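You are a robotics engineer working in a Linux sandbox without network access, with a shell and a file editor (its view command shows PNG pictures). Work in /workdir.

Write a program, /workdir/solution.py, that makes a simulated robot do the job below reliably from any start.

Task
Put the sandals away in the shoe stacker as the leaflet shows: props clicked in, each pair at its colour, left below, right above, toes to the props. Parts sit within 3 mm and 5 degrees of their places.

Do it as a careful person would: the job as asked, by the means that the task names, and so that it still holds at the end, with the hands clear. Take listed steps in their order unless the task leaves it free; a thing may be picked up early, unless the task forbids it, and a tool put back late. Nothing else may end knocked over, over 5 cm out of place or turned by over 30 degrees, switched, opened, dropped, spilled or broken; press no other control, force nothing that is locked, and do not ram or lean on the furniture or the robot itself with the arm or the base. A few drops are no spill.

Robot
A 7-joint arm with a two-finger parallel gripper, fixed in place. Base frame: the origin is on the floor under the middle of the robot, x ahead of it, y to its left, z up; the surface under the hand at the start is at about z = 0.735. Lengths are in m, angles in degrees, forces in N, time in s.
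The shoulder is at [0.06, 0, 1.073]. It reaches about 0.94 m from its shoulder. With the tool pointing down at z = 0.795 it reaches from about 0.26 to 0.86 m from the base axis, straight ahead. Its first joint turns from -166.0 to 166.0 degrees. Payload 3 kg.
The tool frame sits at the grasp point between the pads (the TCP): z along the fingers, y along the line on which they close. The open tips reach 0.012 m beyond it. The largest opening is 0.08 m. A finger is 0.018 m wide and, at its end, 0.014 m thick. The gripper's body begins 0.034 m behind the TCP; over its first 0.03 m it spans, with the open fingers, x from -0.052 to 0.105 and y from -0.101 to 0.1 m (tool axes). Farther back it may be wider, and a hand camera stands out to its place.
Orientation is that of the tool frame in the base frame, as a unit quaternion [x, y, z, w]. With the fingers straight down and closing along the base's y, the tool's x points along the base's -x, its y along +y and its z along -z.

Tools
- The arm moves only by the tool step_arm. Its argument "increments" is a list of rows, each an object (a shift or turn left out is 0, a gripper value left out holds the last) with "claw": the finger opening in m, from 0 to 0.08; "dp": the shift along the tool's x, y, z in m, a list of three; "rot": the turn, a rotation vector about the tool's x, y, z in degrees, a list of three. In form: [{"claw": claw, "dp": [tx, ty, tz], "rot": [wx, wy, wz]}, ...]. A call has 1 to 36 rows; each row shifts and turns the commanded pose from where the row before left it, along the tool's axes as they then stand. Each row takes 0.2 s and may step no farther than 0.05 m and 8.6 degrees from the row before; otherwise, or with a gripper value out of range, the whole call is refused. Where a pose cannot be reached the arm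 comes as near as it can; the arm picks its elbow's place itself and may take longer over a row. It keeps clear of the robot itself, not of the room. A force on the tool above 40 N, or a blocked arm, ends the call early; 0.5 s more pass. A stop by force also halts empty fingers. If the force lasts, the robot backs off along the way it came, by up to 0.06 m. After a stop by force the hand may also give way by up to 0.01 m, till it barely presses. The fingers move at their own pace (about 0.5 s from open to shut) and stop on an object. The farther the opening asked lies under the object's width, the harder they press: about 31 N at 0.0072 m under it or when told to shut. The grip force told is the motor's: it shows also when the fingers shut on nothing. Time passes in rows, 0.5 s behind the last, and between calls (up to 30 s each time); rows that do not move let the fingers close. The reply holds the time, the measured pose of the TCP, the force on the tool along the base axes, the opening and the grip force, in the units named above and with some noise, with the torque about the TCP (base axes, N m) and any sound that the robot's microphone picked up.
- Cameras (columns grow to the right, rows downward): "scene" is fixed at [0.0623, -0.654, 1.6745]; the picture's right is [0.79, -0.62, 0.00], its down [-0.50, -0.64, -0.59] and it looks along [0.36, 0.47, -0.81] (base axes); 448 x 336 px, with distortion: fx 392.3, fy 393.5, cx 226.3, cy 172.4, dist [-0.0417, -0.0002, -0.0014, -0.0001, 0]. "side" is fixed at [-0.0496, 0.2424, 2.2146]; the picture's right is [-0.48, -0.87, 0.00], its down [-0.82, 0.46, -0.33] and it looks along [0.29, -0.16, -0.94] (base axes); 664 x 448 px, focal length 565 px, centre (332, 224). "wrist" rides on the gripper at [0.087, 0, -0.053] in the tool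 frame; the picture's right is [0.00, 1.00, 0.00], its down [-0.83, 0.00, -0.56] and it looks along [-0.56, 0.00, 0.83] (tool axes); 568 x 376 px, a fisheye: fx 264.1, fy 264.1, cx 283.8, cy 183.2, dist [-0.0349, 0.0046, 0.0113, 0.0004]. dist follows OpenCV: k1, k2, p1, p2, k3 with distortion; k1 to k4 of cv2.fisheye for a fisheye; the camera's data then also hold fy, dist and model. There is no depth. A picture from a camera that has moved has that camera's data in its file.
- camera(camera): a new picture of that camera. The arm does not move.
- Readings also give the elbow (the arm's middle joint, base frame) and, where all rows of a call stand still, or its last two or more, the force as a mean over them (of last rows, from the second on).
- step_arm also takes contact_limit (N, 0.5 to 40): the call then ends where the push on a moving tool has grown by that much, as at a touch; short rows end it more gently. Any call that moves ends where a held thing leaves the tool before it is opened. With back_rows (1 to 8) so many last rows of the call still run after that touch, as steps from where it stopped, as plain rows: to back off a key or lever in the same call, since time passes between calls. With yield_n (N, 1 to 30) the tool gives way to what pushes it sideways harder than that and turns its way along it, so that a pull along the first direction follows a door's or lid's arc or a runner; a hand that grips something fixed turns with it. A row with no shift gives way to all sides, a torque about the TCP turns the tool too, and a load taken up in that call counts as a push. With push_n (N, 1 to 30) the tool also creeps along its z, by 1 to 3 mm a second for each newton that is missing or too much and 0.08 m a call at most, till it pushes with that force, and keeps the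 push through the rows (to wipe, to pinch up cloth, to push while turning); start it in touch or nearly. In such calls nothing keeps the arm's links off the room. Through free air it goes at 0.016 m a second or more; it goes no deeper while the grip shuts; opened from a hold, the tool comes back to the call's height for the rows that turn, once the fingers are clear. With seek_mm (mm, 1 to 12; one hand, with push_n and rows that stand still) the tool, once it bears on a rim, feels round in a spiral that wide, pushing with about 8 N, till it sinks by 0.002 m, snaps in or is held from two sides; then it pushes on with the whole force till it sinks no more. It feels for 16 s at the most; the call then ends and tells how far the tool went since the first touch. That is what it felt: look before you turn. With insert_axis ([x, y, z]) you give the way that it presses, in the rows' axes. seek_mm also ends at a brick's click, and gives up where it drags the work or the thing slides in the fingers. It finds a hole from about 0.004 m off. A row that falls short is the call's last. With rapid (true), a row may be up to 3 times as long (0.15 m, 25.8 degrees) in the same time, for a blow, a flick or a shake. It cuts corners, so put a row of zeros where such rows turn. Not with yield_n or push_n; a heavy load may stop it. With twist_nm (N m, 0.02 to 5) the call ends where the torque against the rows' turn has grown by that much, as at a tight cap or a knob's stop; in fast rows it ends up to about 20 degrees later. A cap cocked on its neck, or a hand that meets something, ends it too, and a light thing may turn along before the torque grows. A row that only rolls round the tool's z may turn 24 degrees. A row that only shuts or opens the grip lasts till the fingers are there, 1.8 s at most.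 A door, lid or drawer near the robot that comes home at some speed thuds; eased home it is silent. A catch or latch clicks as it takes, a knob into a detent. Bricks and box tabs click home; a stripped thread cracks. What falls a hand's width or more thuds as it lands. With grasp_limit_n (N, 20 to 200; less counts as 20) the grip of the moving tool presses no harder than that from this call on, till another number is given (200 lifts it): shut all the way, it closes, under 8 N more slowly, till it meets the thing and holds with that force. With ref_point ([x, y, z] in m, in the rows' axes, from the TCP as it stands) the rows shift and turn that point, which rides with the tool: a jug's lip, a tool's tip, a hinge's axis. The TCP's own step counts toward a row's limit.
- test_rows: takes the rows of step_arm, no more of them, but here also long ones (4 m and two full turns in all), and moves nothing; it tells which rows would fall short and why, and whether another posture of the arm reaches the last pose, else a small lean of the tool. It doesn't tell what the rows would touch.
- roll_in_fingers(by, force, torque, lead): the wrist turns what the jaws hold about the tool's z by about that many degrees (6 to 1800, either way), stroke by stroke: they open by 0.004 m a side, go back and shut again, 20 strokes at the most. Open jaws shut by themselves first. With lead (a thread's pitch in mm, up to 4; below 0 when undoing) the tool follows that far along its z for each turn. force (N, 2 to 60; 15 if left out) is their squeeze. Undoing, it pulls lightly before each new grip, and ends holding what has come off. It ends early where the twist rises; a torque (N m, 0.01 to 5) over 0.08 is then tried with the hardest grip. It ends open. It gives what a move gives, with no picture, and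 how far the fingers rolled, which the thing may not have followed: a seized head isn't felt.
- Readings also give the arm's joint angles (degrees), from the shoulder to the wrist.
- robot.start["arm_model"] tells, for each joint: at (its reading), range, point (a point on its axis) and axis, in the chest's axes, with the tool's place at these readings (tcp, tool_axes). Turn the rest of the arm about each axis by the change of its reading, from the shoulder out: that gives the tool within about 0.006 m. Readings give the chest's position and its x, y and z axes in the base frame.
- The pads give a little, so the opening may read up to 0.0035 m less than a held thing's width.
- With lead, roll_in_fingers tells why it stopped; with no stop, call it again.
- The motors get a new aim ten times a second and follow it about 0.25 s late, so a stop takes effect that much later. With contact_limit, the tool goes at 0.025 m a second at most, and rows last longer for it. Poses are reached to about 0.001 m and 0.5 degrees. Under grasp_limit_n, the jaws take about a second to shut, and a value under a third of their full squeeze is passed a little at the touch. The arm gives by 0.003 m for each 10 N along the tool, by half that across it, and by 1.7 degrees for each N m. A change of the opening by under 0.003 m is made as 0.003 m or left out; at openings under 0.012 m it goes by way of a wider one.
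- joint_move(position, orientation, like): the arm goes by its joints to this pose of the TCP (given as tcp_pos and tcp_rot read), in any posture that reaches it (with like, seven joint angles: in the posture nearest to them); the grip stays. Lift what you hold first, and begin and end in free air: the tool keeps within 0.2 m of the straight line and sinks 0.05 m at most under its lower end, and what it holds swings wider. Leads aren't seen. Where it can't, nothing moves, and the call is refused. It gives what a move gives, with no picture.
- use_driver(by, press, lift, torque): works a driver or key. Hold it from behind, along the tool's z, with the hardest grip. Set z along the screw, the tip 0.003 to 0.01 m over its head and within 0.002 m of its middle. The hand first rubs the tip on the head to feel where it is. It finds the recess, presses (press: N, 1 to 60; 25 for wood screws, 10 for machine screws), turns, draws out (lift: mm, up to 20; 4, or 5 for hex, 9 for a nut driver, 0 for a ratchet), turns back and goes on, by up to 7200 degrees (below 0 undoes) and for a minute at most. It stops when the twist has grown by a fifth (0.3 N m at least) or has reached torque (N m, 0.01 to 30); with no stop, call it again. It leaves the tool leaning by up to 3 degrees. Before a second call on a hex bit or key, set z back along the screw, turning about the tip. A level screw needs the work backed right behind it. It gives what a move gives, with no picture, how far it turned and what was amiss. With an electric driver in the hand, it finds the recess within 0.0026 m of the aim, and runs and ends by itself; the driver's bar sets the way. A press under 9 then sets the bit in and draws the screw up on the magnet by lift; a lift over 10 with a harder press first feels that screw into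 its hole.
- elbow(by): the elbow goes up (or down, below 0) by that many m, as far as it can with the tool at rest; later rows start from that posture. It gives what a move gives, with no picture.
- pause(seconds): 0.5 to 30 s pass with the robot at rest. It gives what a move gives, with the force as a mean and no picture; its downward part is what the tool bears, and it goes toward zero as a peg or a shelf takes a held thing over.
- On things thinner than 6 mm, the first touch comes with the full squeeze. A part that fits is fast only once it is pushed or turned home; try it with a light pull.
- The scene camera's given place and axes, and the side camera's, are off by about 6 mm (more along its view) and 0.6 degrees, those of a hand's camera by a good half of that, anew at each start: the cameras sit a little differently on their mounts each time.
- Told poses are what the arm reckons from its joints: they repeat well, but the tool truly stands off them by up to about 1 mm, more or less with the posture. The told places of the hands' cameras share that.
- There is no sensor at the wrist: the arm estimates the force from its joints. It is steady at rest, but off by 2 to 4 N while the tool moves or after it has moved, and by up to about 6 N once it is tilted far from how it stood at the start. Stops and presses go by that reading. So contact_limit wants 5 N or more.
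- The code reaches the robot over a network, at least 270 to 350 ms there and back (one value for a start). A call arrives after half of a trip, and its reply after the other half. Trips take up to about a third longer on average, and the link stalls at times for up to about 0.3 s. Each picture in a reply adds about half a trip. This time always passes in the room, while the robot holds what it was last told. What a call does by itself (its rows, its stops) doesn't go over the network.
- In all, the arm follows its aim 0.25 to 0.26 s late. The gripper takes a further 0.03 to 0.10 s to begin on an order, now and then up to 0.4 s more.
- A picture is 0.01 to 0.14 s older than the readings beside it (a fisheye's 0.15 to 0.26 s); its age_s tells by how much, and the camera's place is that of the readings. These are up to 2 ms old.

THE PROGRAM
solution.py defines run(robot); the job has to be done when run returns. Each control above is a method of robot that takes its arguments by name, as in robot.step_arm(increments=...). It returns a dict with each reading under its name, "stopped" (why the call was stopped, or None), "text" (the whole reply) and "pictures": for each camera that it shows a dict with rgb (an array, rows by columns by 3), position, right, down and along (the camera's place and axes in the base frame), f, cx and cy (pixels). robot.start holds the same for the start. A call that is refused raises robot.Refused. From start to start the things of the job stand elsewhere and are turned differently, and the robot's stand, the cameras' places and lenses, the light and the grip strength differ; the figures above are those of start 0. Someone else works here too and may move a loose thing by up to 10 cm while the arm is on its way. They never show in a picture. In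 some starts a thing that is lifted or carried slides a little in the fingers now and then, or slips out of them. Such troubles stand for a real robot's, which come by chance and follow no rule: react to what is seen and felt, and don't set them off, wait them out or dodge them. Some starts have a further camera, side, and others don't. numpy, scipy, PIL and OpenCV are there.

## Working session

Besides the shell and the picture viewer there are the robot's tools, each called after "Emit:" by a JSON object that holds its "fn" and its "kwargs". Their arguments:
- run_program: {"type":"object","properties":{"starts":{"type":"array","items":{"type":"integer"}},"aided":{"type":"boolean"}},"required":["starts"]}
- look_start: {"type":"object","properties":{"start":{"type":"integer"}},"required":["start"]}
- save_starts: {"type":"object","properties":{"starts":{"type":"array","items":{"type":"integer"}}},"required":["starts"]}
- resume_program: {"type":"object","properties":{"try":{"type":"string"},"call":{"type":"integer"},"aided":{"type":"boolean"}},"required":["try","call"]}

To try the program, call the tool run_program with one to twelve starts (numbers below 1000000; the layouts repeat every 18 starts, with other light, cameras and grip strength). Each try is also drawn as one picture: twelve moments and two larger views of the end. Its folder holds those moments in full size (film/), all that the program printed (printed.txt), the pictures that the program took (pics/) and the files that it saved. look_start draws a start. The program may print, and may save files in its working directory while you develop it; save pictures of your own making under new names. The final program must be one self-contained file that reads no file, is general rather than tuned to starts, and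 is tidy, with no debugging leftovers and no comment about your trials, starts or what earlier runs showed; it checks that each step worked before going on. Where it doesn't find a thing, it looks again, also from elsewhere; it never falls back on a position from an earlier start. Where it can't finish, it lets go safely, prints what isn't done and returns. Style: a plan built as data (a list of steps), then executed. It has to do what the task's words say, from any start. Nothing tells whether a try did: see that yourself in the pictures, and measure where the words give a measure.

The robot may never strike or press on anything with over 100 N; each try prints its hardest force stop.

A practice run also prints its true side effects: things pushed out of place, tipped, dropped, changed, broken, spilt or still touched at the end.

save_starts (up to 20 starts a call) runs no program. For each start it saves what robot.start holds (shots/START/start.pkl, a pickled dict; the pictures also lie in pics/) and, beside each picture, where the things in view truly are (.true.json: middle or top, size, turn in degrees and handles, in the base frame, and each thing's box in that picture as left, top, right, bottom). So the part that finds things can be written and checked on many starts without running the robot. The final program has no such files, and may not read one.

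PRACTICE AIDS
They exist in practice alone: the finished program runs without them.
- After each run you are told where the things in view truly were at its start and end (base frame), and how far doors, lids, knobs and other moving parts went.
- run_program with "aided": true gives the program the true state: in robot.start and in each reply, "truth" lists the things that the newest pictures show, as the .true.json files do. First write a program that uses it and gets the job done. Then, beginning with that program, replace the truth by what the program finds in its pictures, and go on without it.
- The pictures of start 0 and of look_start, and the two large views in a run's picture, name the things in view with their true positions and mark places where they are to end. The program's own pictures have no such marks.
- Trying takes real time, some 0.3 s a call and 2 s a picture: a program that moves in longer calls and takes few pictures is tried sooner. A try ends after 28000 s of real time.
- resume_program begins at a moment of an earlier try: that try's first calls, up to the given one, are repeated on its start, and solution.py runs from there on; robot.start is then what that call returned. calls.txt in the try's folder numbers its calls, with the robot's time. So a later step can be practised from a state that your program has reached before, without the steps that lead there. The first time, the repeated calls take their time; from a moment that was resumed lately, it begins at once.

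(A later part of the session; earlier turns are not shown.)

```bash
cd /workdir && cat src/a_geometry.py src/b_shapes.py
```

```text
"""Put the sandals away in the shoe stacker, as its leaflet shows.

The parts are found by fitting their known shapes to pictures from the hand camera. Lengths are
in millimetres and angles in degrees; a pose is a 4x4 matrix in the robot's base frame.
"""
from collections import namedtuple
from contextlib import suppress
from copy import copy
from itertools import islice, product

import cv2
import numpy as np
from numpy.linalg import inv, norm
from scipy.interpolate import CubicSpline
from scipy.optimize import least_squares
from scipy.spatial.transform import Rotation


# ------------------------------------------------------------------------------------ geometry

UP = np.array([0.0, 0.0, 1.0])


def pose(x=0, y=0, z=0, yaw=0, pitch=0, roll=0):
    """A pose from its place and angles; a positive pitch raises its x axis."""
    T = np.eye(4)
    T[:3, :3] = Rotation.from_euler('ZYX', [yaw, -pitch, roll], degrees=True).as_matrix()
    T[:3, 3] = x, y, z
    return T


def nudge(step):
    """The pose, or poses, of a shift and a rotation vector (six numbers)."""
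    step = np.asarray(step, float)
    T = np.tile(np.eye(4), step.shape[:-1] + (1, 1))
    T[..., :3, :3] = Rotation.from_rotvec(step[..., 3:], degrees=True).as_matrix()
    T[..., :3, 3] = step[..., :3]
    return T


def offset(A, B):
    """The shift and rotation vector that lead from pose A to pose B, along A's axes."""
    D = inv(A) @ B
    return np.r_[D[:3, 3], Rotation.from_matrix(D[:3, :3]).as_rotvec(degrees=True)]


def apply(T, points):
    return points @ T[..., :3, :3].swapaxes(-1, -2) + T[..., None, :3, 3]


def raised(T, by):
    T = T.copy()
    T[2, 3] += by
    return T


def backed(hand, by):
    """A hand pose drawn back as steeply as its pads can slide along what is between them."""
    way = UP - hand[:3, 1] * hand[2, 1]
    return pose(*by * way / (norm(way) + 1e-9)) @ hand


def at_height(T, z):
    return raised(T, z - T[2, 3])


def wrap(angle):
    return (angle + 180) % 360 - 180


def heading(T):
    """The direction, seen from above, at right angles to the pose's y axis."""
    return np.degrees(np.arctan2(-T[0, 1], T[1, 1]))


def slant(T):
    """The angle between a pose's z axis and the vertical."""
    return np.degrees(np.arccos(np.clip(T[2, 2], -1, 1)))


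def lattice(xs, ys, zs):
    return np.array(list(product(xs, ys, zs)), float)


def boxes(*spans):
    """Boxes from spans (x0, x1, y0, y1, z0, z1), each as the map of the unit cube onto it."""
    spans = np.array(spans, float).reshape(-1, 3, 2)
    B = np.tile(np.eye(4), (len(spans), 1, 1))
    B[:, range(3), range(3)] = abs(spans[..., 1] - spans[..., 0]) / 2
    B[:, :3, 3] = spans.mean(2)
    return B


def corners(solids):
    return apply(solids, lattice((-1, 1), (-1, 1), (-1, 1))).reshape(-1, 3)


def gap(A, B):
    """The clearance between two sets of boxes, at most 60; below zero where they overlap."""
    reach = [abs(S[:, :3, :3]).sum(2) for S in (A, B)]
    apart = A[:, None, :3, 3] - B[None, :, :3, 3]
    i, j = np.nonzero((abs(apart) - reach[0][:, None] - reach[1]).max(2) < 60)
    if not len(i):
        return 60.0
    a, b = A[i, :3, :3].swapaxes(1, 2), B[j, :3, :3].swapaxes(1, 2)
    axes = np.hstack([a, b, np.cross(a[:, :, None], b[:, None]).reshape(-1, 9, 3)])
    length = norm(axes, axis=2)
    spans = abs(axes @ np.hstack([a, b]).swapaxes(1, 2)).sum(2)
    clear = (abs(axes @ apart[i, j, :, None])[..., 0] - spans) / np.maximum(length, 1e-6)
    return min(60.0, np.where(length > 1e-3, clear, -np.inf).max(1).min())


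def hidden(points, eye, solids):
    """Which of the points are hidden from the eye by the boxes."""
    into = inv(solids)
    inner = 1 - 0.6 / norm(solids[:, :3, :3], axis=1)[:, None]
    start = apply(into, points)
    way = apply(into, eye[None]) - start + 1e-9
    t0, t1 = (-inner - start) / way, (inner - start) / way
    enter, leave = np.minimum(t0, t1).max(2), np.maximum(t0, t1).min(2)
    return ((leave > np.maximum(enter, 0)) & (enter < 1)).any(0)


# -------------------------------------------------------------------------------------- shapes

RED, YELLOW, BLUE, VIVID, PALE, SLATE, DARK, LINE = range(8)
COLOURS = {'yellow': YELLOW, 'red': RED, 'blue': BLUE}

# edges: rows of a point, the edge's direction, the way to its paler side (zero if not known) and
#   from where it shows: 1 only from its paler side, -1 only from the other, 0 from anywhere.
# patches: (points, tint, weight); a negative weight says that the points must not show the tint.
# under: the shape as it shows when it lies upside down, if that is known.
Shape = namedtuple('Shape', 'edges patches solids under', defaults=[None])


def facing(shape, T):
    """The shape as it shows from above when it has this pose."""
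    return shape.under if shape.under and slant(T) > 115 else shape


def line(*stops, paler=0, rim=False, step=3.0, margin=1.5):
    """Edge rows along straight pieces; paler is 1 or -1 for the left or right side, or 'up'."""
    rows = []
    for a, b in zip(np.array(stops[:-1], float), np.array(stops[1:], float)):
        length = norm(b - a)
        way = (b - a) / length
        side = UP if paler == 'up' else paler * np.cross(UP, way)
        for s in np.linspace(margin, length - margin, max(2, round(length / step))):
            rows.append([*(a + s * way), *way, *side, rim])
    return np.array(rows)


def ring(x0, x1, y0, y1, z, **options):
    return line((x0, y0, z), (x1, y0, z), (x1, y1, z), (x0, y1, z), (x0, y0, z), **options)


def posts(xs, ys, z0, z1):
    return np.vstack([line((x, y, z0), (x, y, z1)) for x, y in product(xs, ys)])


def curve(stops, count, closed=False):
    """Edge rows along a smooth curve through the stops."""
    stops = np.array(stops + stops[:1] if closed else stops, float)
    along = np.r_[0, np.cumsum(norm(np.diff(stops, axis=0), axis=1))]
    spline = CubicSpline(along, stops, bc_type='periodic' if closed else 'natural')
    s = (np.arange(count) + 0.5) * along[-1] / count
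    way = spline(s, 1) / norm(spline(s, 1), axis=1)[:, None]
    return np.c_[spline(s), way, np.zeros((count, 4))]


def placed(edges, T):
    turn = T[:3, :3].T
    return np.c_[apply(T, edges[:, :3]), edges[:, 3:6] @ turn, edges[:, 6:9] @ turn, edges[:, 9]]


def joined(*members):
    """One shape out of (shape, pose) pairs."""
    return Shape(np.vstack([placed(shape.edges, T) for shape, T in members]),
                 [(apply(T, points), tint, weight) for shape, T in members for points, tint, weight in shape.patches],
                 np.concatenate([T @ shape.solids for shape, T in members]))


BAYS = (100, 0, -100)


def base_shape():
    """Origin: the middle of the middle bay. x runs from the cradles to the sockets."""
    edges, solids = [], [(-117.5, 117.5, -155, 155, -14.5, -0.5)]
    for y in BAYS:
        socket, cradle = (88.4, 113.5, y - 24.5, y + 24.5), (-111.5, -88.9, y - 34, y + 34)
        edges += [ring(-82.4, 82.4, y - 31.9, y + 31.9, 0, step=6, margin=12),
                  ring(-75.1, 75.1, y - 24.8, y + 24.8, 0, paler=1, step=6, margin=9),
                  ring(*socket, 12.7, paler=1, rim=True), ring(*socket, 0.4, paler='up', step=4),
                  ring(92.8, 109.1, y - 20.2, y + 20.2, 12.7, paler=-1),
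                  line((-88.9, y + 34, 26.6), (-111.5, y + 34, 26.6), (-111.5, y - 34, 26.6),
                       (-88.9, y - 34, 26.6), paler=1, rim=True, step=4),
                  line((-88.9, y - 29, 19), (-88.9, y + 29, 19), paler=1, rim=True, step=4),
                  ring(*cradle, 0.4, paler='up', step=4)]
        solids += [(*socket, 0, 12.7), (*cradle, 0, 19), (-111.5, -107.1, y - 34, y + 34, 19, 26.6),
                   (-111.5, -88.9, y + 30.1, y + 34, 19, 26.6), (-111.5, -88.9, y - 34, y - 30.1, 19, 26.6)]
    patches = [(np.vstack([BAY_FRAME + (0, y, 0) for y in BAYS]), VIVID, 2),
               (lattice((-60, 0, 60), [y + d for y in BAYS for d in (-14, 14)], (0,)), PALE, 1),
               (lattice((-100, -30, 30, 100), (-145, -50, 50, 145), (0,)), DARK, 1),
               (lattice((-100,), [y + d for y in BAYS for d in (-25, 0, 25)], (20,)), PALE, 1)]
    return Shape(np.vstack(edges), patches, boxes(*solids))


def prop_shape():
    """Origin: the middle of the tenon's foot. The ears stand apart along y."""
    t, w, ear, tenon, waist, shoulder = 7.55, 34.7, 30.4, 19.65, 14.8, 64.1
    edges = [ring(-t, t, -ear, ear, shoulder), ring(-t, t, ear, w, 75), ring(-t, t, -w, -ear, 75),
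             ring(-t, t, -tenon, tenon, 0), posts((-t, t), (-w, w), waist, 75),
             posts((-t, t), (-ear, ear), shoulder, 75), posts((-t, t), (-tenon, tenon), 0, waist)]
    for s in (-1, 1):
        edges.append(line((-t, s * tenon, waist), (-t, s * w, waist), (t, s * w, waist), (t, s * tenon, waist)))
    body = np.vstack([lattice((-4, 4), (-30, -10, 10, 30), (20, 40, 60)), lattice((0,), (-15, 15), (5,)),
                      lattice((0,), (-32.5, 32.5), (70,))])
    around = np.vstack([lattice((0,), (-43, 43), (20, 40, 60)), lattice((0,), (-15, 15), (80,)),
                        lattice((-17, 17), (-25, 0, 25), (20, 60))])
    solids = boxes((-t, t, -w, w, waist, shoulder), (-t, t, -tenon, tenon, 0, waist + 2),
                   (-t, t, ear, w, shoulder - 2, 75), (-t, t, -w, -ear, shoulder - 2, 75))
    return Shape(np.vstack(edges), [(body, SLATE, 2), (around, SLATE, -1)], solids)


def deck_shape():
    """Origin: the middle of the underside. x runs from the lip to the far end."""
    w, stripes = 28.8, -78.2 + 20 * np.arange(9)
    edges = [ring(-105.1, 111, -w, w, 8.9, paler=1, step=4), ring(-110.4, -105.1, -w, w, 20.5, step=6),
             ring(-111, 111, -w, w, 0.4, paler='up', step=5)]
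    for x, side in product(stripes, (-1, 1)):
        edges.append(line((x - 1.54 * side, -22, 9.3), (x - 1.54 * side, 22, 9.3), paler=side, step=8, margin=3))
    around = np.vstack([lattice((-80, -25, 25, 80), (-39, 39), (9,)), lattice((120,), (-15, 15), (9,))])
    patches = [(lattice((-88, -48, -8, 32, 72, 104), (-23, 23), (9,)), PALE, 2),
               (lattice(stripes, (-12, 12), (9,)), LINE, 1),
               (lattice((-108,), (-20, 0, 20), (21,)), PALE, -0.5), (around, PALE, -1)]
    solids = boxes((-111, 111, -w, w, 0, 9), (-110.6, -105, -w, w, 7, 20.6))
    slab = np.vstack([ring(-111, 111, -w, w, 9, paler=1, step=4), edges[2]])
    plain = [(patches[0][0], PALE, 2), (patches[1][0] - (1.8, 0, 0), LINE, -2), (around, PALE, -1)]
    underside = joined((Shape(slab, plain, solids[:1]), pose(z=9, roll=180)))
    return Shape(np.vstack(edges), patches, solids, underside)


def sandal_shape(tint, side):
    """Origin: the middle of the sole's underside. x runs to the toe; side is 1 for a left one."""
    outline = curve([(x, side * y, 14.1 + 0.72 * (x / 80 + (x / 80) ** 2)) for x, y in INSOLE], 110, closed=True)
    outline[:, 6:9] = side * np.cross(UP, outline[:, 3:6])
    edges = [outline[(outline[:, 0] < 17) | (outline[:, 0] > 58)],
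             line(*[(x, y, 13.7) for x, y in LETTERS[side]], paler=-1, step=5.5, margin=1.2)]
    for x, middle, outward, shows, heights in ((20, 1.1, -1, -1, (39.5, 36.1, 29)), (20, 1.1, -1, 1, (36.8, 33, 22.6)),
                                               (52.2, -1.3, 1, -1, (34.4, 31.7, 25.8)), (52.2, -1.3, 1, 1, (31.7, 28.6, 19.5))):
        edges.append(curve([(x, side * middle + y, heights[k]) for y, k in zip((-24, -16, 0, 16, 24), (2, 1, 0, 1, 2))], 14))
        edges[-1][:, 6:] = outward, 0, 0, shows
    strap = np.vstack([lattice((25, 36, 47), (-7, 7), (35,)), lattice((25, 36, 47), (-22, 22), (28,))])
    patches = [(strap, tint, 2), (lattice((-69, -28, -12, 2, 66), (-9 * side, 9 * side), (14,)), PALE, 1),
               (outline[::6, :3] - 1.5 * outline[::6, 6:9] - UP, tint, 1),
               (lattice((-58, -49, -40), (2.7,), (14,)), LINE, 0.5)]
    sole = boxes((-80, 5, -20.8 * side, 25 * side, 0, 13.5), (5, 66, -29.5, 29.5, 0, 13.5),
                 (66, 80, -22.5 * side, 17.5 * side, 0, 13.5))
    arch = [pose(36, y, z, pitch=pitch, roll=-roll) @ boxes((-16, 16, -half, half, -3.5, 0))[0]
            for y, z, pitch, roll, half in ((0, 36.6, -9, 0, 10), (15, 34, -7, 25, 9), (-15, 34, -7, -25, 9),
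                                            (26, 22.5, 0, 68, 10), (-26, 22.5, 0, -68, 10))]
    return Shape(np.vstack(edges), patches, np.array([*sole, *arch]), outsole_shape(outline, tint, side))


def outsole_shape(insole, tint, side):
    """A sandal as it shows from below, from the outline of its insole."""
    along, outward = insole[:, 3:6], -insole[:, 6:9]
    rim = insole[:, :3] + 2.4 * outward - 13 * UP
    edges = [np.c_[rim + z * UP, along, outward, np.full(len(rim), shows)] for z, shows in ((0, -1), (10.2, 1))]
    patches = [(lattice(range(-65, 66, 26), (-7 * side, 11 * side), (0,)), tint, 2.5),
               ((rim - 4 * outward)[::6], tint, 2), ((rim + 12 * outward)[::6], tint, -1)]
    return Shape(np.vstack(edges), patches, boxes((-70, 70, -14, 14, 3, 12)))


def leaflet_shape():
    """Origin: the middle of the bottom edge. It is known by its dark picture of the stacker from above."""
    face = pose(pitch=60)
    patches = [(lattice((73,), (y,), (0,)), tint, 0.5) for y, tint in ((-82, RED), (-126, YELLOW), (-170, BLUE))]
    patches += [(lattice((30, 70, 110), (-62, -104, -148, -190), (0,)), DARK, 1),
                (lattice((10, 45, 100), (-48, -82, -126, -170, -202), (0,)), PALE, 1)]
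    return Shape(placed(ring(17.5, 121.5, -194.5, -57, 0, paler=-1), face),
                 [(apply(face, points), tint, weight) for points, tint, weight in patches],
                 face @ boxes((0, 306, -210, 210, -12, -1)))


def board_shape():
    """Origin: the middle of the top."""
    inside = np.vstack([lattice((-165, 165), range(-400, 401, 50), (0,)), lattice(range(-150, 151, 30), (-440, 440), (0,))])
    outside = np.vstack([lattice((185,), range(-400, 401, 50), (0,)), lattice(range(-150, 151, 30), (-460, 460), (0,))])
    return Shape(ring(-175, 175, -450, 450, 0, paler=-1, step=10), [(inside, DARK, 1), (outside, DARK, -1)],
                 boxes((-175, 175, -450, 450, -8, 0)))


BAY_FRAME = np.vstack([lattice((-50, 0, 50), (-28.4, 28.4), (0,)), lattice((-79, 79), (0,), (0,))])
INSOLE = [(-77, 2.1), (-73.8, -9.7), (-64.9, -16.7), (-53.4, -18.3), (-33.4, -17.7), (-13.4, -17.5),
          (1.7, -19.6), (19.9, -23.9), (36.7, -25.8), (53.4, -25.5), (67.5, -21.9), (75.5, -13.8),
          (77, -2.9), (74.3, 8.1), (65.6, 17.2), (53.6, 22.9), (36.5, 25), (16.6, 25.6),
          (1.7, 23.5), (-13.4, 22.2), (-33.4, 22.1), (-53.3, 21.7), (-64.2, 19.4), (-72.4, 12.8)]
LETTERS = {1: [(-35.4, 4.8), (-60.5, 4.8), (-60.5, -5.2), (-56.5, -5.2), (-56.5, 0.1), (-35.4, 0.1), (-35.4, 4.8)],
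           -1: [(-35.4, 5.4), (-60.5, 5.4), (-60.5, -6.3), (-37.9, -6.3), (-35.4, -3.3), (-35.4, 5.4)]}
BASE, PROP, DECK, LEAFLET, BOARD = base_shape(), prop_shape(), deck_shape(), leaflet_shape(), board_shape()
```

```bash
cd /workdir && cat src/c_vision.py src/d_arm.py
```

```text
# -------------------------------------------------------------------------------------- vision

FULL, SUBLEVELS = 255, 32


def ramp(value, low, high):
    return np.clip((value - low) / (high - low), 0, 1)


def blurred(image, width):
    return cv2.GaussianBlur(image.astype(np.float32), (0, 0), width)


def sample(image, pixels, mode=cv2.INTER_LINEAR):
    """The image's values at an array of (column, row) places with two leading axes."""
    return cv2.remap(image, pixels.astype(np.float32), None, mode).astype(np.float32)


class View:
    """A picture from the hand camera, with the lens and the place that it was taken from.

    Its maps run from 0 to FULL: field is where it shows the room, free where no finger is in the way.
    """

    def __init__(self, picture, hand, fingers, mount):
        self.told = np.eye(4)
        axes = np.array([picture['right'], picture['down'], picture['along']]).T
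        self.told[:3, :3] = Rotation.from_matrix(axes).as_matrix()
        self.told[:3, 3] = np.array(picture['position']) * 1000
        self.camera = self.told @ mount
        self.focal = np.array([picture['f'], picture['fy']])
        self.centre = np.array([picture['cx'], picture['cy']])
        self.bend = np.r_[picture['dist'][::-1], 1]
        self.picture, rgb = picture['rgb'], blurred(picture['rgb'], 0.7)
        r, g, b = rgb.transpose(2, 0, 1)
        layers = np.dstack([(r + g + b) / 3, 1.5 * (b - r), 1.5 * g - 0.75 * (r + b), rgb.min(2)])
        self.layers = np.int16(layers * SUBLEVELS)
        rows, columns = np.indices(r.shape)
        palm = self.project(apply(hand, lattice((-23,), range(-150, 151, 10), (34,))))
        self.field = FULL * np.uint8((np.hypot(columns - self.centre[0], rows - self.centre[1]) < 268) & (rows > 7)
                                     & (rows < np.minimum(np.interp(columns, *palm.T), len(r) - 8)))
        self.fingers, self.tints = hand @ fingers, None
        self.free = self.field * (rows < len(r) - 40) * self.beside(self.fingers)

    def beside(self, solids):
        """A map that is 0 where the boxes show and 1 elsewhere."""
        mask = np.ones_like(self.field)
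        for solid in solids:
            outline = cv2.convexHull(self.project(apply(solid, lattice(*[(-1.1, 0, 1.1)] * 3))).astype(np.int32))
            cv2.fillConvexPoly(mask, outline, 0)
        return mask

    def without(self, solids):
        """This view with the tints blanked where the boxes show."""
        view, mask = copy(self), self.beside(solids)
        view.free, view.tints = self.free * mask, [tint * mask for tint in self.tints]
        return view

    def project(self, points, camera=None):
        camera = self.camera if camera is None else camera
        q = (points - camera[:3, 3]) @ camera[:3, :3]
        radius = np.hypot(q[..., 0], q[..., 1]) + 1e-9
        angle = np.minimum(np.arctan2(radius, q[..., 2]), 1.5)
        scale = angle * np.polyval(self.bend, angle * angle) / radius
        return self.centre + self.focal * q[..., :2] * scale[..., None]

    def sees(self, points, solids=()):
        seen = sample(self.field, self.project(points)[None])[0] > FULL / 2
        seen[seen] = ~hidden(points[seen], self.camera[:3, 3], np.array([*self.fingers, *solids]))
        return seen

    def sees_edges(self, edges, solids):
        on_paler_side = ((self.camera[:3, 3] - edges[:, :3]) * edges[:, 6:9]).sum(1)
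        return self.sees(edges[:, :3], solids) & (on_paler_side * edges[:, 9] >= 0)

    def classify(self, grey):
        """Make a map for each tint. Colours count relative to the grey board as it is lit nearby."""
        rgb = (blurred(self.picture, 1.06) + 3) / np.float32(grey + 3)
        coarse = np.log(rgb[::4, ::4])
        level = coarse.mean(2, keepdims=True)
        board = (abs(coarse - level).max(2) < 0.035) * (abs(level[..., 0]) < 0.42) * (self.free[::4, ::4] > 0)
        sums = blurred(np.dstack([coarse * board[..., None], board]), 14)
        rgb /= cv2.resize(np.exp(sums[..., :3] / (sums[..., 3:] + 0.02)), rgb.shape[1::-1])
        r, g, b = rgb.transpose(2, 0, 1)
        light, low, cool = rgb.mean(2), np.float32(self.layers[..., 3]) / SUBLEVELS, np.log(b / r)
        red = ramp(1 - np.maximum(g, b) / r, 0.25, 0.45) * ramp(r, 0.5, 0.8)
        yellow = ramp(1 - b / g, 0.2, 0.4) * ramp(g / r, 0.65, 0.75) * ramp(g, 0.7, 1.0)
        blue = ramp(1 - r / b, 0.22, 0.42)
        vivid = np.maximum.reduce([red, yellow, blue])
        unlined = cv2.morphologyEx(light, cv2.MORPH_CLOSE, np.ones((7, 7)))
        pale = ramp(unlined, 1.15, 1.45) * (1 - vivid)
        slate = np.maximum(ramp(cool, 0.025, 0.075), ramp(light, 0.8, 0.65) * ramp(cool, -0.05, 0))
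        slate *= ramp(cool, 0.35, 0.25) * ramp(light, 1.6, 1.35)
        dark = ramp(light, 1.3, 1.0) * (1 - vivid)
        around = cv2.morphologyEx(low, cv2.MORPH_CLOSE, np.ones((11, 11)))
        thin = cv2.dilate(ramp(1 - (low + 5) / (around + 5), 0.08, 0.22), np.ones((3, 3)))
        thin *= ramp(unlined, 0.6, 0.9) * (1 - vivid)
        self.tints = [np.uint8(m * self.free) for m in (red, yellow, blue, vivid, pale, slate, dark, thin)]

    def find_edges(self, edges, reach):
        """For each edge row: the way across it in the picture, how far off it shows, how clearly.

        Distances are in pixels or, very close to the camera, in larger grains.
        """
        at, ahead, beside = self.project(edges[:, :3] + [[[0]], [[0.1]], [[0]]] * edges[:, 3:6]
                                         + [[[0]], [[0]], [[0.1]]] * edges[:, 6:9])
        along = (ahead - at) / (norm(ahead - at, axis=1)[:, None] + 1e-9)
        across = along[:, ::-1] * (-1, 1)
        paler = np.sign(((beside - at) * across).sum(1))[:, None]
        steps = np.arange(-reach - 1.5, reach + 1.6, 0.5)
        grain = np.maximum(1, 100 / norm(edges[:, :3] - self.camera[:3, 3], axis=1))[:, None]
        trace = at[:, None] + steps[:, None] * (grain * across)[:, None]
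        profile = sum(sample(self.layers, trace + k * along[:, None], cv2.INTER_CUBIC) for k in (-1.5, 0, 1.5))
        profile /= 3 * SUBLEVELS
        rise = profile[:, 4:] - profile[:, :-4]
        rise = np.where(paler == 0, norm(rise[..., :3], axis=2), paler * rise[..., 3])
        before, middle, after = rise[:, :-2], rise[:, 1:-1], rise[:, 2:]
        strength = ramp(middle / (profile[:, 3:-3, 0] + 30), 0.02, 0.15) * (middle >= before) * (middle > after)
        strength *= np.sqrt(ramp(middle / (middle.max(1, keepdims=True) + 1e-6), 0, 0.7))
        pick = np.arange(len(edges)), (strength / (1 + (steps[3:-3] / reach) ** 2)).argmax(1)
        bend = np.minimum(before[pick] - 2 * middle[pick] + after[pick], -1e-6)
        shift = steps[3:-3][pick[1]] + np.clip(0.25 * (before[pick] - after[pick]) / bend, -0.25, 0.25)
        return across / grain, shift, strength[pick]


def fit(shape, guess, views, doubt, others=(), reaches=(8, 5, 3, 3, 2, 2)):
    """Draw a pose onto the shape's edges in the views.

    doubt is how far the guess may be off along and about its own axes. Returns the pose, the
    share of the edges in sight that were found, and how many are in sight.
    """
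    shape, T, share, count = facing(shape, guess), guess, 0.0, 0
    prior = 1 / np.square(doubt)
    tries = nudge(np.eye(6) * 0.01)
    for k, reach in enumerate(reaches):
        edges = placed(shape.edges, T)
        if k % 3 == 0:
            solids = np.array([*(T @ shape.solids), *others])
            sight = [(view, view.sees_edges(edges, solids)) for view in views]
        rows = []
        for view, seen in sight:
            if seen.any():
                across, shift, strength = view.find_edges(edges[seen], reach)
                moves = view.project(apply(T @ tries, shape.edges[seen, :3])) - view.project(edges[seen, :3])
                rows.append(np.c_[(moves * across).sum(2).T / 0.01, shift, strength])
        if not rows:
            return guess, 0.0, 0
        J, shift, strength = np.split(np.vstack(rows), [6, 7], axis=1)
        shift, strength, step = shift[:, 0], strength[:, 0], np.zeros(6)
        for scale in np.array([1, 0.5, 0.25]) * reach:
            weight = strength / (1 + ((shift - J @ step) / scale) ** 2) ** 2 / reach
            step = np.linalg.solve(J.T * weight @ J + np.diag(prior),
                                   J.T * weight @ shift - prior * offset(guess, T))
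        T, count = T @ nudge(step), len(shift)
        share = np.mean(ramp(strength, 0, 0.5) * ramp(abs(shift - J @ step), 1.6, 0.8))
    return T, share, count


def likeness(shape, poses, views):
    """For each pose and each patch of the shape, how well the pictures show its tint (0 to 1)."""
    marks = []
    for points, tint, weight in shape.patches:
        world = apply(poses, points)
        pixels = [view.project(world) for view in views]
        shown = sum(sample(view.tints[tint], p) for view, p in zip(views, pixels))
        seen = sum(sample(view.free, p) for view, p in zip(views, pixels))
        mean = (shown / np.maximum(seen, FULL)).mean(1)
        marks.append(mean if weight > 0 else 1 - mean)
    return np.array(marks).T


def home_in(shape, guess, views, doubt):
    """Move a rough pose to where the shape's patches suit the pictures best."""
    shape = facing(shape, guess)
    weights = np.array([abs(weight) for _, _, weight in shape.patches])
    chance, mean, spread = np.random.default_rng(0), np.zeros(6), np.diag(np.square(doubt))
    for _ in range(8):
        steps = chance.multivariate_normal(mean, spread, 200)
        marks = likeness(shape, guess @ nudge(steps), views) @ weights - 0.01 * np.square(steps / doubt).sum(1)
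        best = steps[np.argsort(-marks)[:25]]
        mean, spread = best.mean(0), 0.7 * np.cov(best.T) + 0.3 * spread
    return guess @ nudge(mean)


class Survey:
    """Several views, flattened onto level grids, on which shapes are slid about to find them."""
    CELL = 4.0

    def __init__(self, views, frame, half):
        self.views, self.frame, self.levels = views, frame, {}
        xs, ys = (np.arange(-h, h + 1, self.CELL) for h in half)
        self.grid = lattice(xs, ys, (0,)).reshape(len(xs), len(ys), 3)

    def level(self, z):
        """Each tint's map at this height, as a mean over the views."""
        if z not in self.levels:
            world = apply(self.frame, self.grid + (0, 0, z))
            shown, seen = 0, 1e-3 * FULL
            for view in self.views:
                pixels, ray = view.project(world), view.camera[:3, 3] - world
                weight = np.float32((200 * ray[..., 2]) ** 2 / np.square(ray).sum(2) ** 2)
                shown = shown + weight * np.array([sample(m, pixels) for m in view.tints])
                seen = seen + weight * sample(view.free, pixels)
            self.levels[z] = np.pad(np.uint8(FULL * shown / seen), ((0, 0), (80, 80), (80, 80)))
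        return self.levels[z]

    def candidates(self, shape, attitude, count, turns=48, span=360):
        """The likeliest poses of a shape that rests in this attitude, turned about the vertical."""
        rows, columns = self.grid.shape[:2]
        poses = [pose(yaw=yaw) @ attitude for yaw in np.arange(turns) * span / turns]
        marks = np.zeros((turns, rows, columns), np.float32)
        for mark, T in zip(marks, poses):
            for points, tint, weight in facing(shape, T).patches:
                total = np.zeros(mark.shape, np.uint16)
                for i, j, k in np.round(apply(T, points) / (self.CELL, self.CELL, 6)).astype(int):
                    total += self.level(6 * k)[tint, 80 + i:80 + i + rows, 80 + j:80 + j + columns]
                mark += total * np.float32(weight / len(points) / FULL)
        found = []
        for _ in range(count):
            k, i, j = np.unravel_index(marks.argmax(), marks.shape)
            found.append((marks[k, i, j], self.frame @ pose(*self.grid[i, j]) @ poses[k]))
            near = np.arange(k - turns // 8, k + turns // 8 + 1) % turns
            marks[near, max(i - 7, 0):i + 8, max(j - 7, 0):j + 8] = -9
        return found


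# ----------------------------------------------------------------------------------------- arm

# A hand pose has its origin at the TCP, z from the fingers to the wrist and the camera towards -x.
TO_TOOL = np.diag([-1.0, 1.0, -1.0, 1.0])
PALM = boxes((-52, 52, -101, 101, 34, 100), (-108, -52, -45, 45, 34, 90), (-50, 50, -50, 50, 100, 260))
FOLDED = 168


class Trouble(Exception):
    """Something has not gone as planned, and things may lie otherwise than was thought."""


class OutOfReach(Trouble):
    """The arm cannot go where it was to go."""


class Stuck(Trouble):
    """There is no way on, unless another look shows things otherwise."""


def fingers(opening):
    h = opening / 2
    return boxes(*[span for s in (-1, 1) for span in ((-9, 9, s * h, s * (h + 14), -12, 10),
                                                      (-10, 10, s * h, s * (h + 22), 10, 22),
                                                      (-12, 12, s * (h + 4), s * (h + 32), 22, 36))])


class Linkage:
    """The arm's joints, for telling which poses it reaches, and how."""

    def __init__(self, start):
        model, chest, tool = start['arm_model'], np.eye(4), np.eye(4)
        chest[:3] = np.c_[np.array(start['chest axes']).T, np.array(start['chest position']) * 1000]
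        tool[:3] = np.c_[Rotation.from_matrix(np.array(model['tool_axes']).T).as_matrix(),
                         np.array(model['tcp']) * 1000]
        self.at, self.hand = np.array(model['at']), chest @ tool @ TO_TOOL
        self.low, self.high = (np.array(model['range']) + (3, -3)).T
        self.low[3], self.high[3] = 42, FOLDED + 5
        self.points = apply(chest, np.array(model['point']) * 1000)
        self.axes = np.array(model['axis']) @ chest[:3, :3].T

    def forward(self, joints):
        """The hand's pose, and each joint's axis and a point on it."""
        T, axes, points = np.eye(4), [], []
        turns = nudge(np.c_[np.zeros((7, 3)), self.axes * (joints - self.at)[:, None]])
        for turn, axis, point in zip(turns, self.axes, self.points):
            axes.append(T[:3, :3] @ axis)
            points.append(T[:3, :3] @ point + T[:3, 3])
            turn[:3, 3] = point - turn[:3, :3] @ point
            T = T @ turn
        return T @ self.hand, np.array(axes), np.array(points)

    def polar(self, T):
        """A pose's distance from the first joint's axis, and its bearing."""
        x, y = T[:2, 3] - self.points[0, :2]
        return np.hypot(x, y), np.degrees(np.arctan2(y, x))

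    def solve(self, hand):
        """Joint angles that give this hand pose with the elbow well up, or None."""
        bearing = self.polar(hand @ pose(z=200))[1]
        last = (bearing - heading(hand) + 225) % 360 - 225
        joints = rest = np.clip([bearing, 20, 0, 115, 0, 55, last], self.low, self.high)
        for k in range(40):
            T, axes, points = self.forward(joints)
            miss = np.r_[hand[:3, 3] - T[:3, 3], 5 * T[:3, :3] @ offset(T, hand)[3:]]
            if k > 8 and norm(miss) < 0.5:
                return joints
            J = np.vstack([np.radians(np.cross(axes, T[:3, 3] - points)).T, 5 * axes.T])
            pull = (rest - joints) * (0.05, 0.05, 0.5, 0, 0.25, 0, 0) * (k < 8)
            free = np.ones(7)
            for _ in range(2):
                step = np.linalg.solve((J * free).T @ (J * free) + 0.03 * np.eye(7),
                                       free * (J.T @ miss + 0.03 * pull))
                free = free * ((joints > self.low) | (step > 0)) * ((joints < self.high) | (step < 0))
            joints = np.clip(joints + step * min(1, 25 / abs(step).max()), self.low, self.high)
        return None

    def twist(self, joints):
        """How awkward a posture is: the elbow swung out or tightly folded, the wrist straight or at its limit."""
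        if joints is None:
            return np.inf
        return (max(0, abs(joints[2]) - 20) / 50 + max(0, joints[3] - FOLDED) + max(0, 15 - joints[5]) / 20
                + 1.5 * (not self.low[6] + 5 < joints[6] < self.high[6] - 5))

    def eased(self, T):
        """The pose, moved outwards or inwards if the wrist would be too close to the shoulder or too far from it."""
        wrist = T @ pose(z=200)
        distance, bearing = self.polar(wrist)
        least = np.interp(self.points[1, 2] - wrist[2, 3], (-200, -100, 40, 95), (280, 325, 325, 250))
        shoulder = apply(inv(wrist), self.points[1:2])[0]
        stretch = np.hypot(norm(shoulder[:2]) - 88, shoulder[2] - 7)
        return pose(*pose(yaw=bearing)[:3, 0] * (max(0, least - distance) - max(0, stretch - 695))) @ T

    def forearm(self, joints):
        """Boxes round the wrist joint and the forearm."""
        elbow, wrist = self.forward(joints)[2][3:5]
        places = [pose(*(wrist + share * (elbow - wrist))) for share in (0, 0.25, 0.5)]
        return np.array(places) @ boxes((-55, 55) * 3)


def between(start, goal, turn=None, step=30.0):
    """Poses at even steps on the straight way to the goal, turning by `turn` about the vertical."""
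    turn = wrap(heading(goal) - heading(start)) if turn is None else turn
    lean = offset(pose(yaw=turn) @ start, goal) * (0, 0, 0, 1, 1, 1)
    shift = goal[:3, 3] - start[:3, 3]
    count = int(np.ceil(max(norm(shift) / step, (abs(turn) + norm(lean)) / 7, 1)))
    path = []
    for share in np.arange(1, count + 1) / count:
        path.append(pose(yaw=share * turn) @ start @ nudge(share * lean))
        path[-1][:3, 3] = start[:3, 3] + share * shift
    return path


class Arm:
    """Moves the hand from where it was last measured, and watches over what it holds."""

    def __init__(self, robot):
        self.robot, self.linkage = robot, Linkage(robot.start)
        self.holding, self.sounds, self.stopped = False, '', ''
        self.read(robot.start)

    def read(self, reply):
        tool = np.eye(4)
        tool[:3] = np.c_[Rotation.from_quat(reply['tcp_rot']).as_matrix(), np.array(reply['tcp_pos']) * 1000]
        self.hand, self.joints = tool @ TO_TOOL, np.array(reply['joint angles'])
        self.opening, self.squeeze = reply['grip_width'] * 1000, reply['grasp_force']
        self.sounds += ''.join(row for row in reply['text'].splitlines() if row.startswith('heard'))

    def has_something(self):
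        """Whether the fingers press on anything. A doubtful reading is taken a second time."""
        if self.squeeze < 2 or 'left the tool' in self.stopped:
            self.read(self.robot.pause(seconds=1))
        return self.squeeze >= 2 and self.opening > 1.2

    def rows(self, path):
        steps = [offset(A @ TO_TOOL, B @ TO_TOOL) for A, B in zip([self.hand, *path], path)]
        return [{'dp': (step[:3] / 1000).tolist(), 'rot': step[3:].tolist()} for step in steps]

    def send(self, rows, **options):
        """Run the rows; False if they were stopped."""
        for first in range(0, len(rows), 36):
            reply = self.robot.step_arm(increments=rows[first:first + 36], **options)
            self.read(reply)
            self.stopped = reply['stopped'] or 'out of reach' * ('out of reach' in reply['text'])
            if self.holding and not self.has_something():
                raise Trouble('it slipped out of the fingers')
            if self.stopped:
                return False
        return True

    def can_follow(self, path):
        return 'fall short' not in self.robot.test_rows(increments=self.rows(path[::-1][::len(path) // 36 + 1][::-1]))['text']

    def follow(self, path):
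        """Go along the path; a stop for a part that turns out to be still held does not end it."""
        for _ in range(4):
            if self.send(self.rows(path)):
                return
            if self.stopped == 'out of reach':
                raise OutOfReach('the arm fell short of its way')
            if 'left the tool' not in self.stopped:
                break
            nearest = np.argmin([norm(offset(self.hand, T)) for T in path])
            path = between(self.hand, path[nearest]) + path[nearest + 1:]
        raise Trouble('the arm was stopped on its way')

    def glide(self, goal):
        self.follow(between(self.hand, goal, step=20))

    def settle(self, goal):
        """Go to a pose nearby, and take out what the arm falls short of it."""
        for _ in range(6):
            miss = offset(self.hand, goal)
            if norm(miss[:2]) < 0.55 and abs(miss[2]) < 1.5 and norm(miss[3:]) < 0.45:
                break
            self.glide(goal if norm(miss) > 2.5 else self.hand @ nudge(0.6 * miss))

    def feel(self, goal, force, step=4.0):
        """Go slowly to the goal; False if the hand meets something first."""
        return self.send(self.rows(between(self.hand, goal, step=step)), contact_limit=force)

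    def set_fingers(self, opening):
        self.send([{'claw': opening / 1000}])

    def swing(self, goal):
        """Go to a pose by the joints, if there is such a way, which also brings the elbow up."""
        joints, tool = self.linkage.solve(goal), goal @ TO_TOOL
        with suppress(self.robot.Refused):
            self.read(self.robot.joint_move(position=(tool[:3, 3] / 1000).tolist(),
                                            orientation=Rotation.from_matrix(tool[:3, :3]).as_quat().tolist(),
                                            like=(self.joints if joints is None else joints).tolist()))

    def turns(self, goal):
        """The two ways round to the goal's heading, first the one that suits the last joint."""
        short = wrap(heading(goal) - heading(self.hand))
        joints = self.linkage.solve(goal)
        bearings = wrap(self.linkage.polar(goal)[1] - self.linkage.polar(self.hand)[1])
        suits = short if joints is None else bearings + self.joints[6] - joints[6]
        return sorted((short, short - np.copysign(360, short)), key=lambda turn: abs(turn - suits))
```

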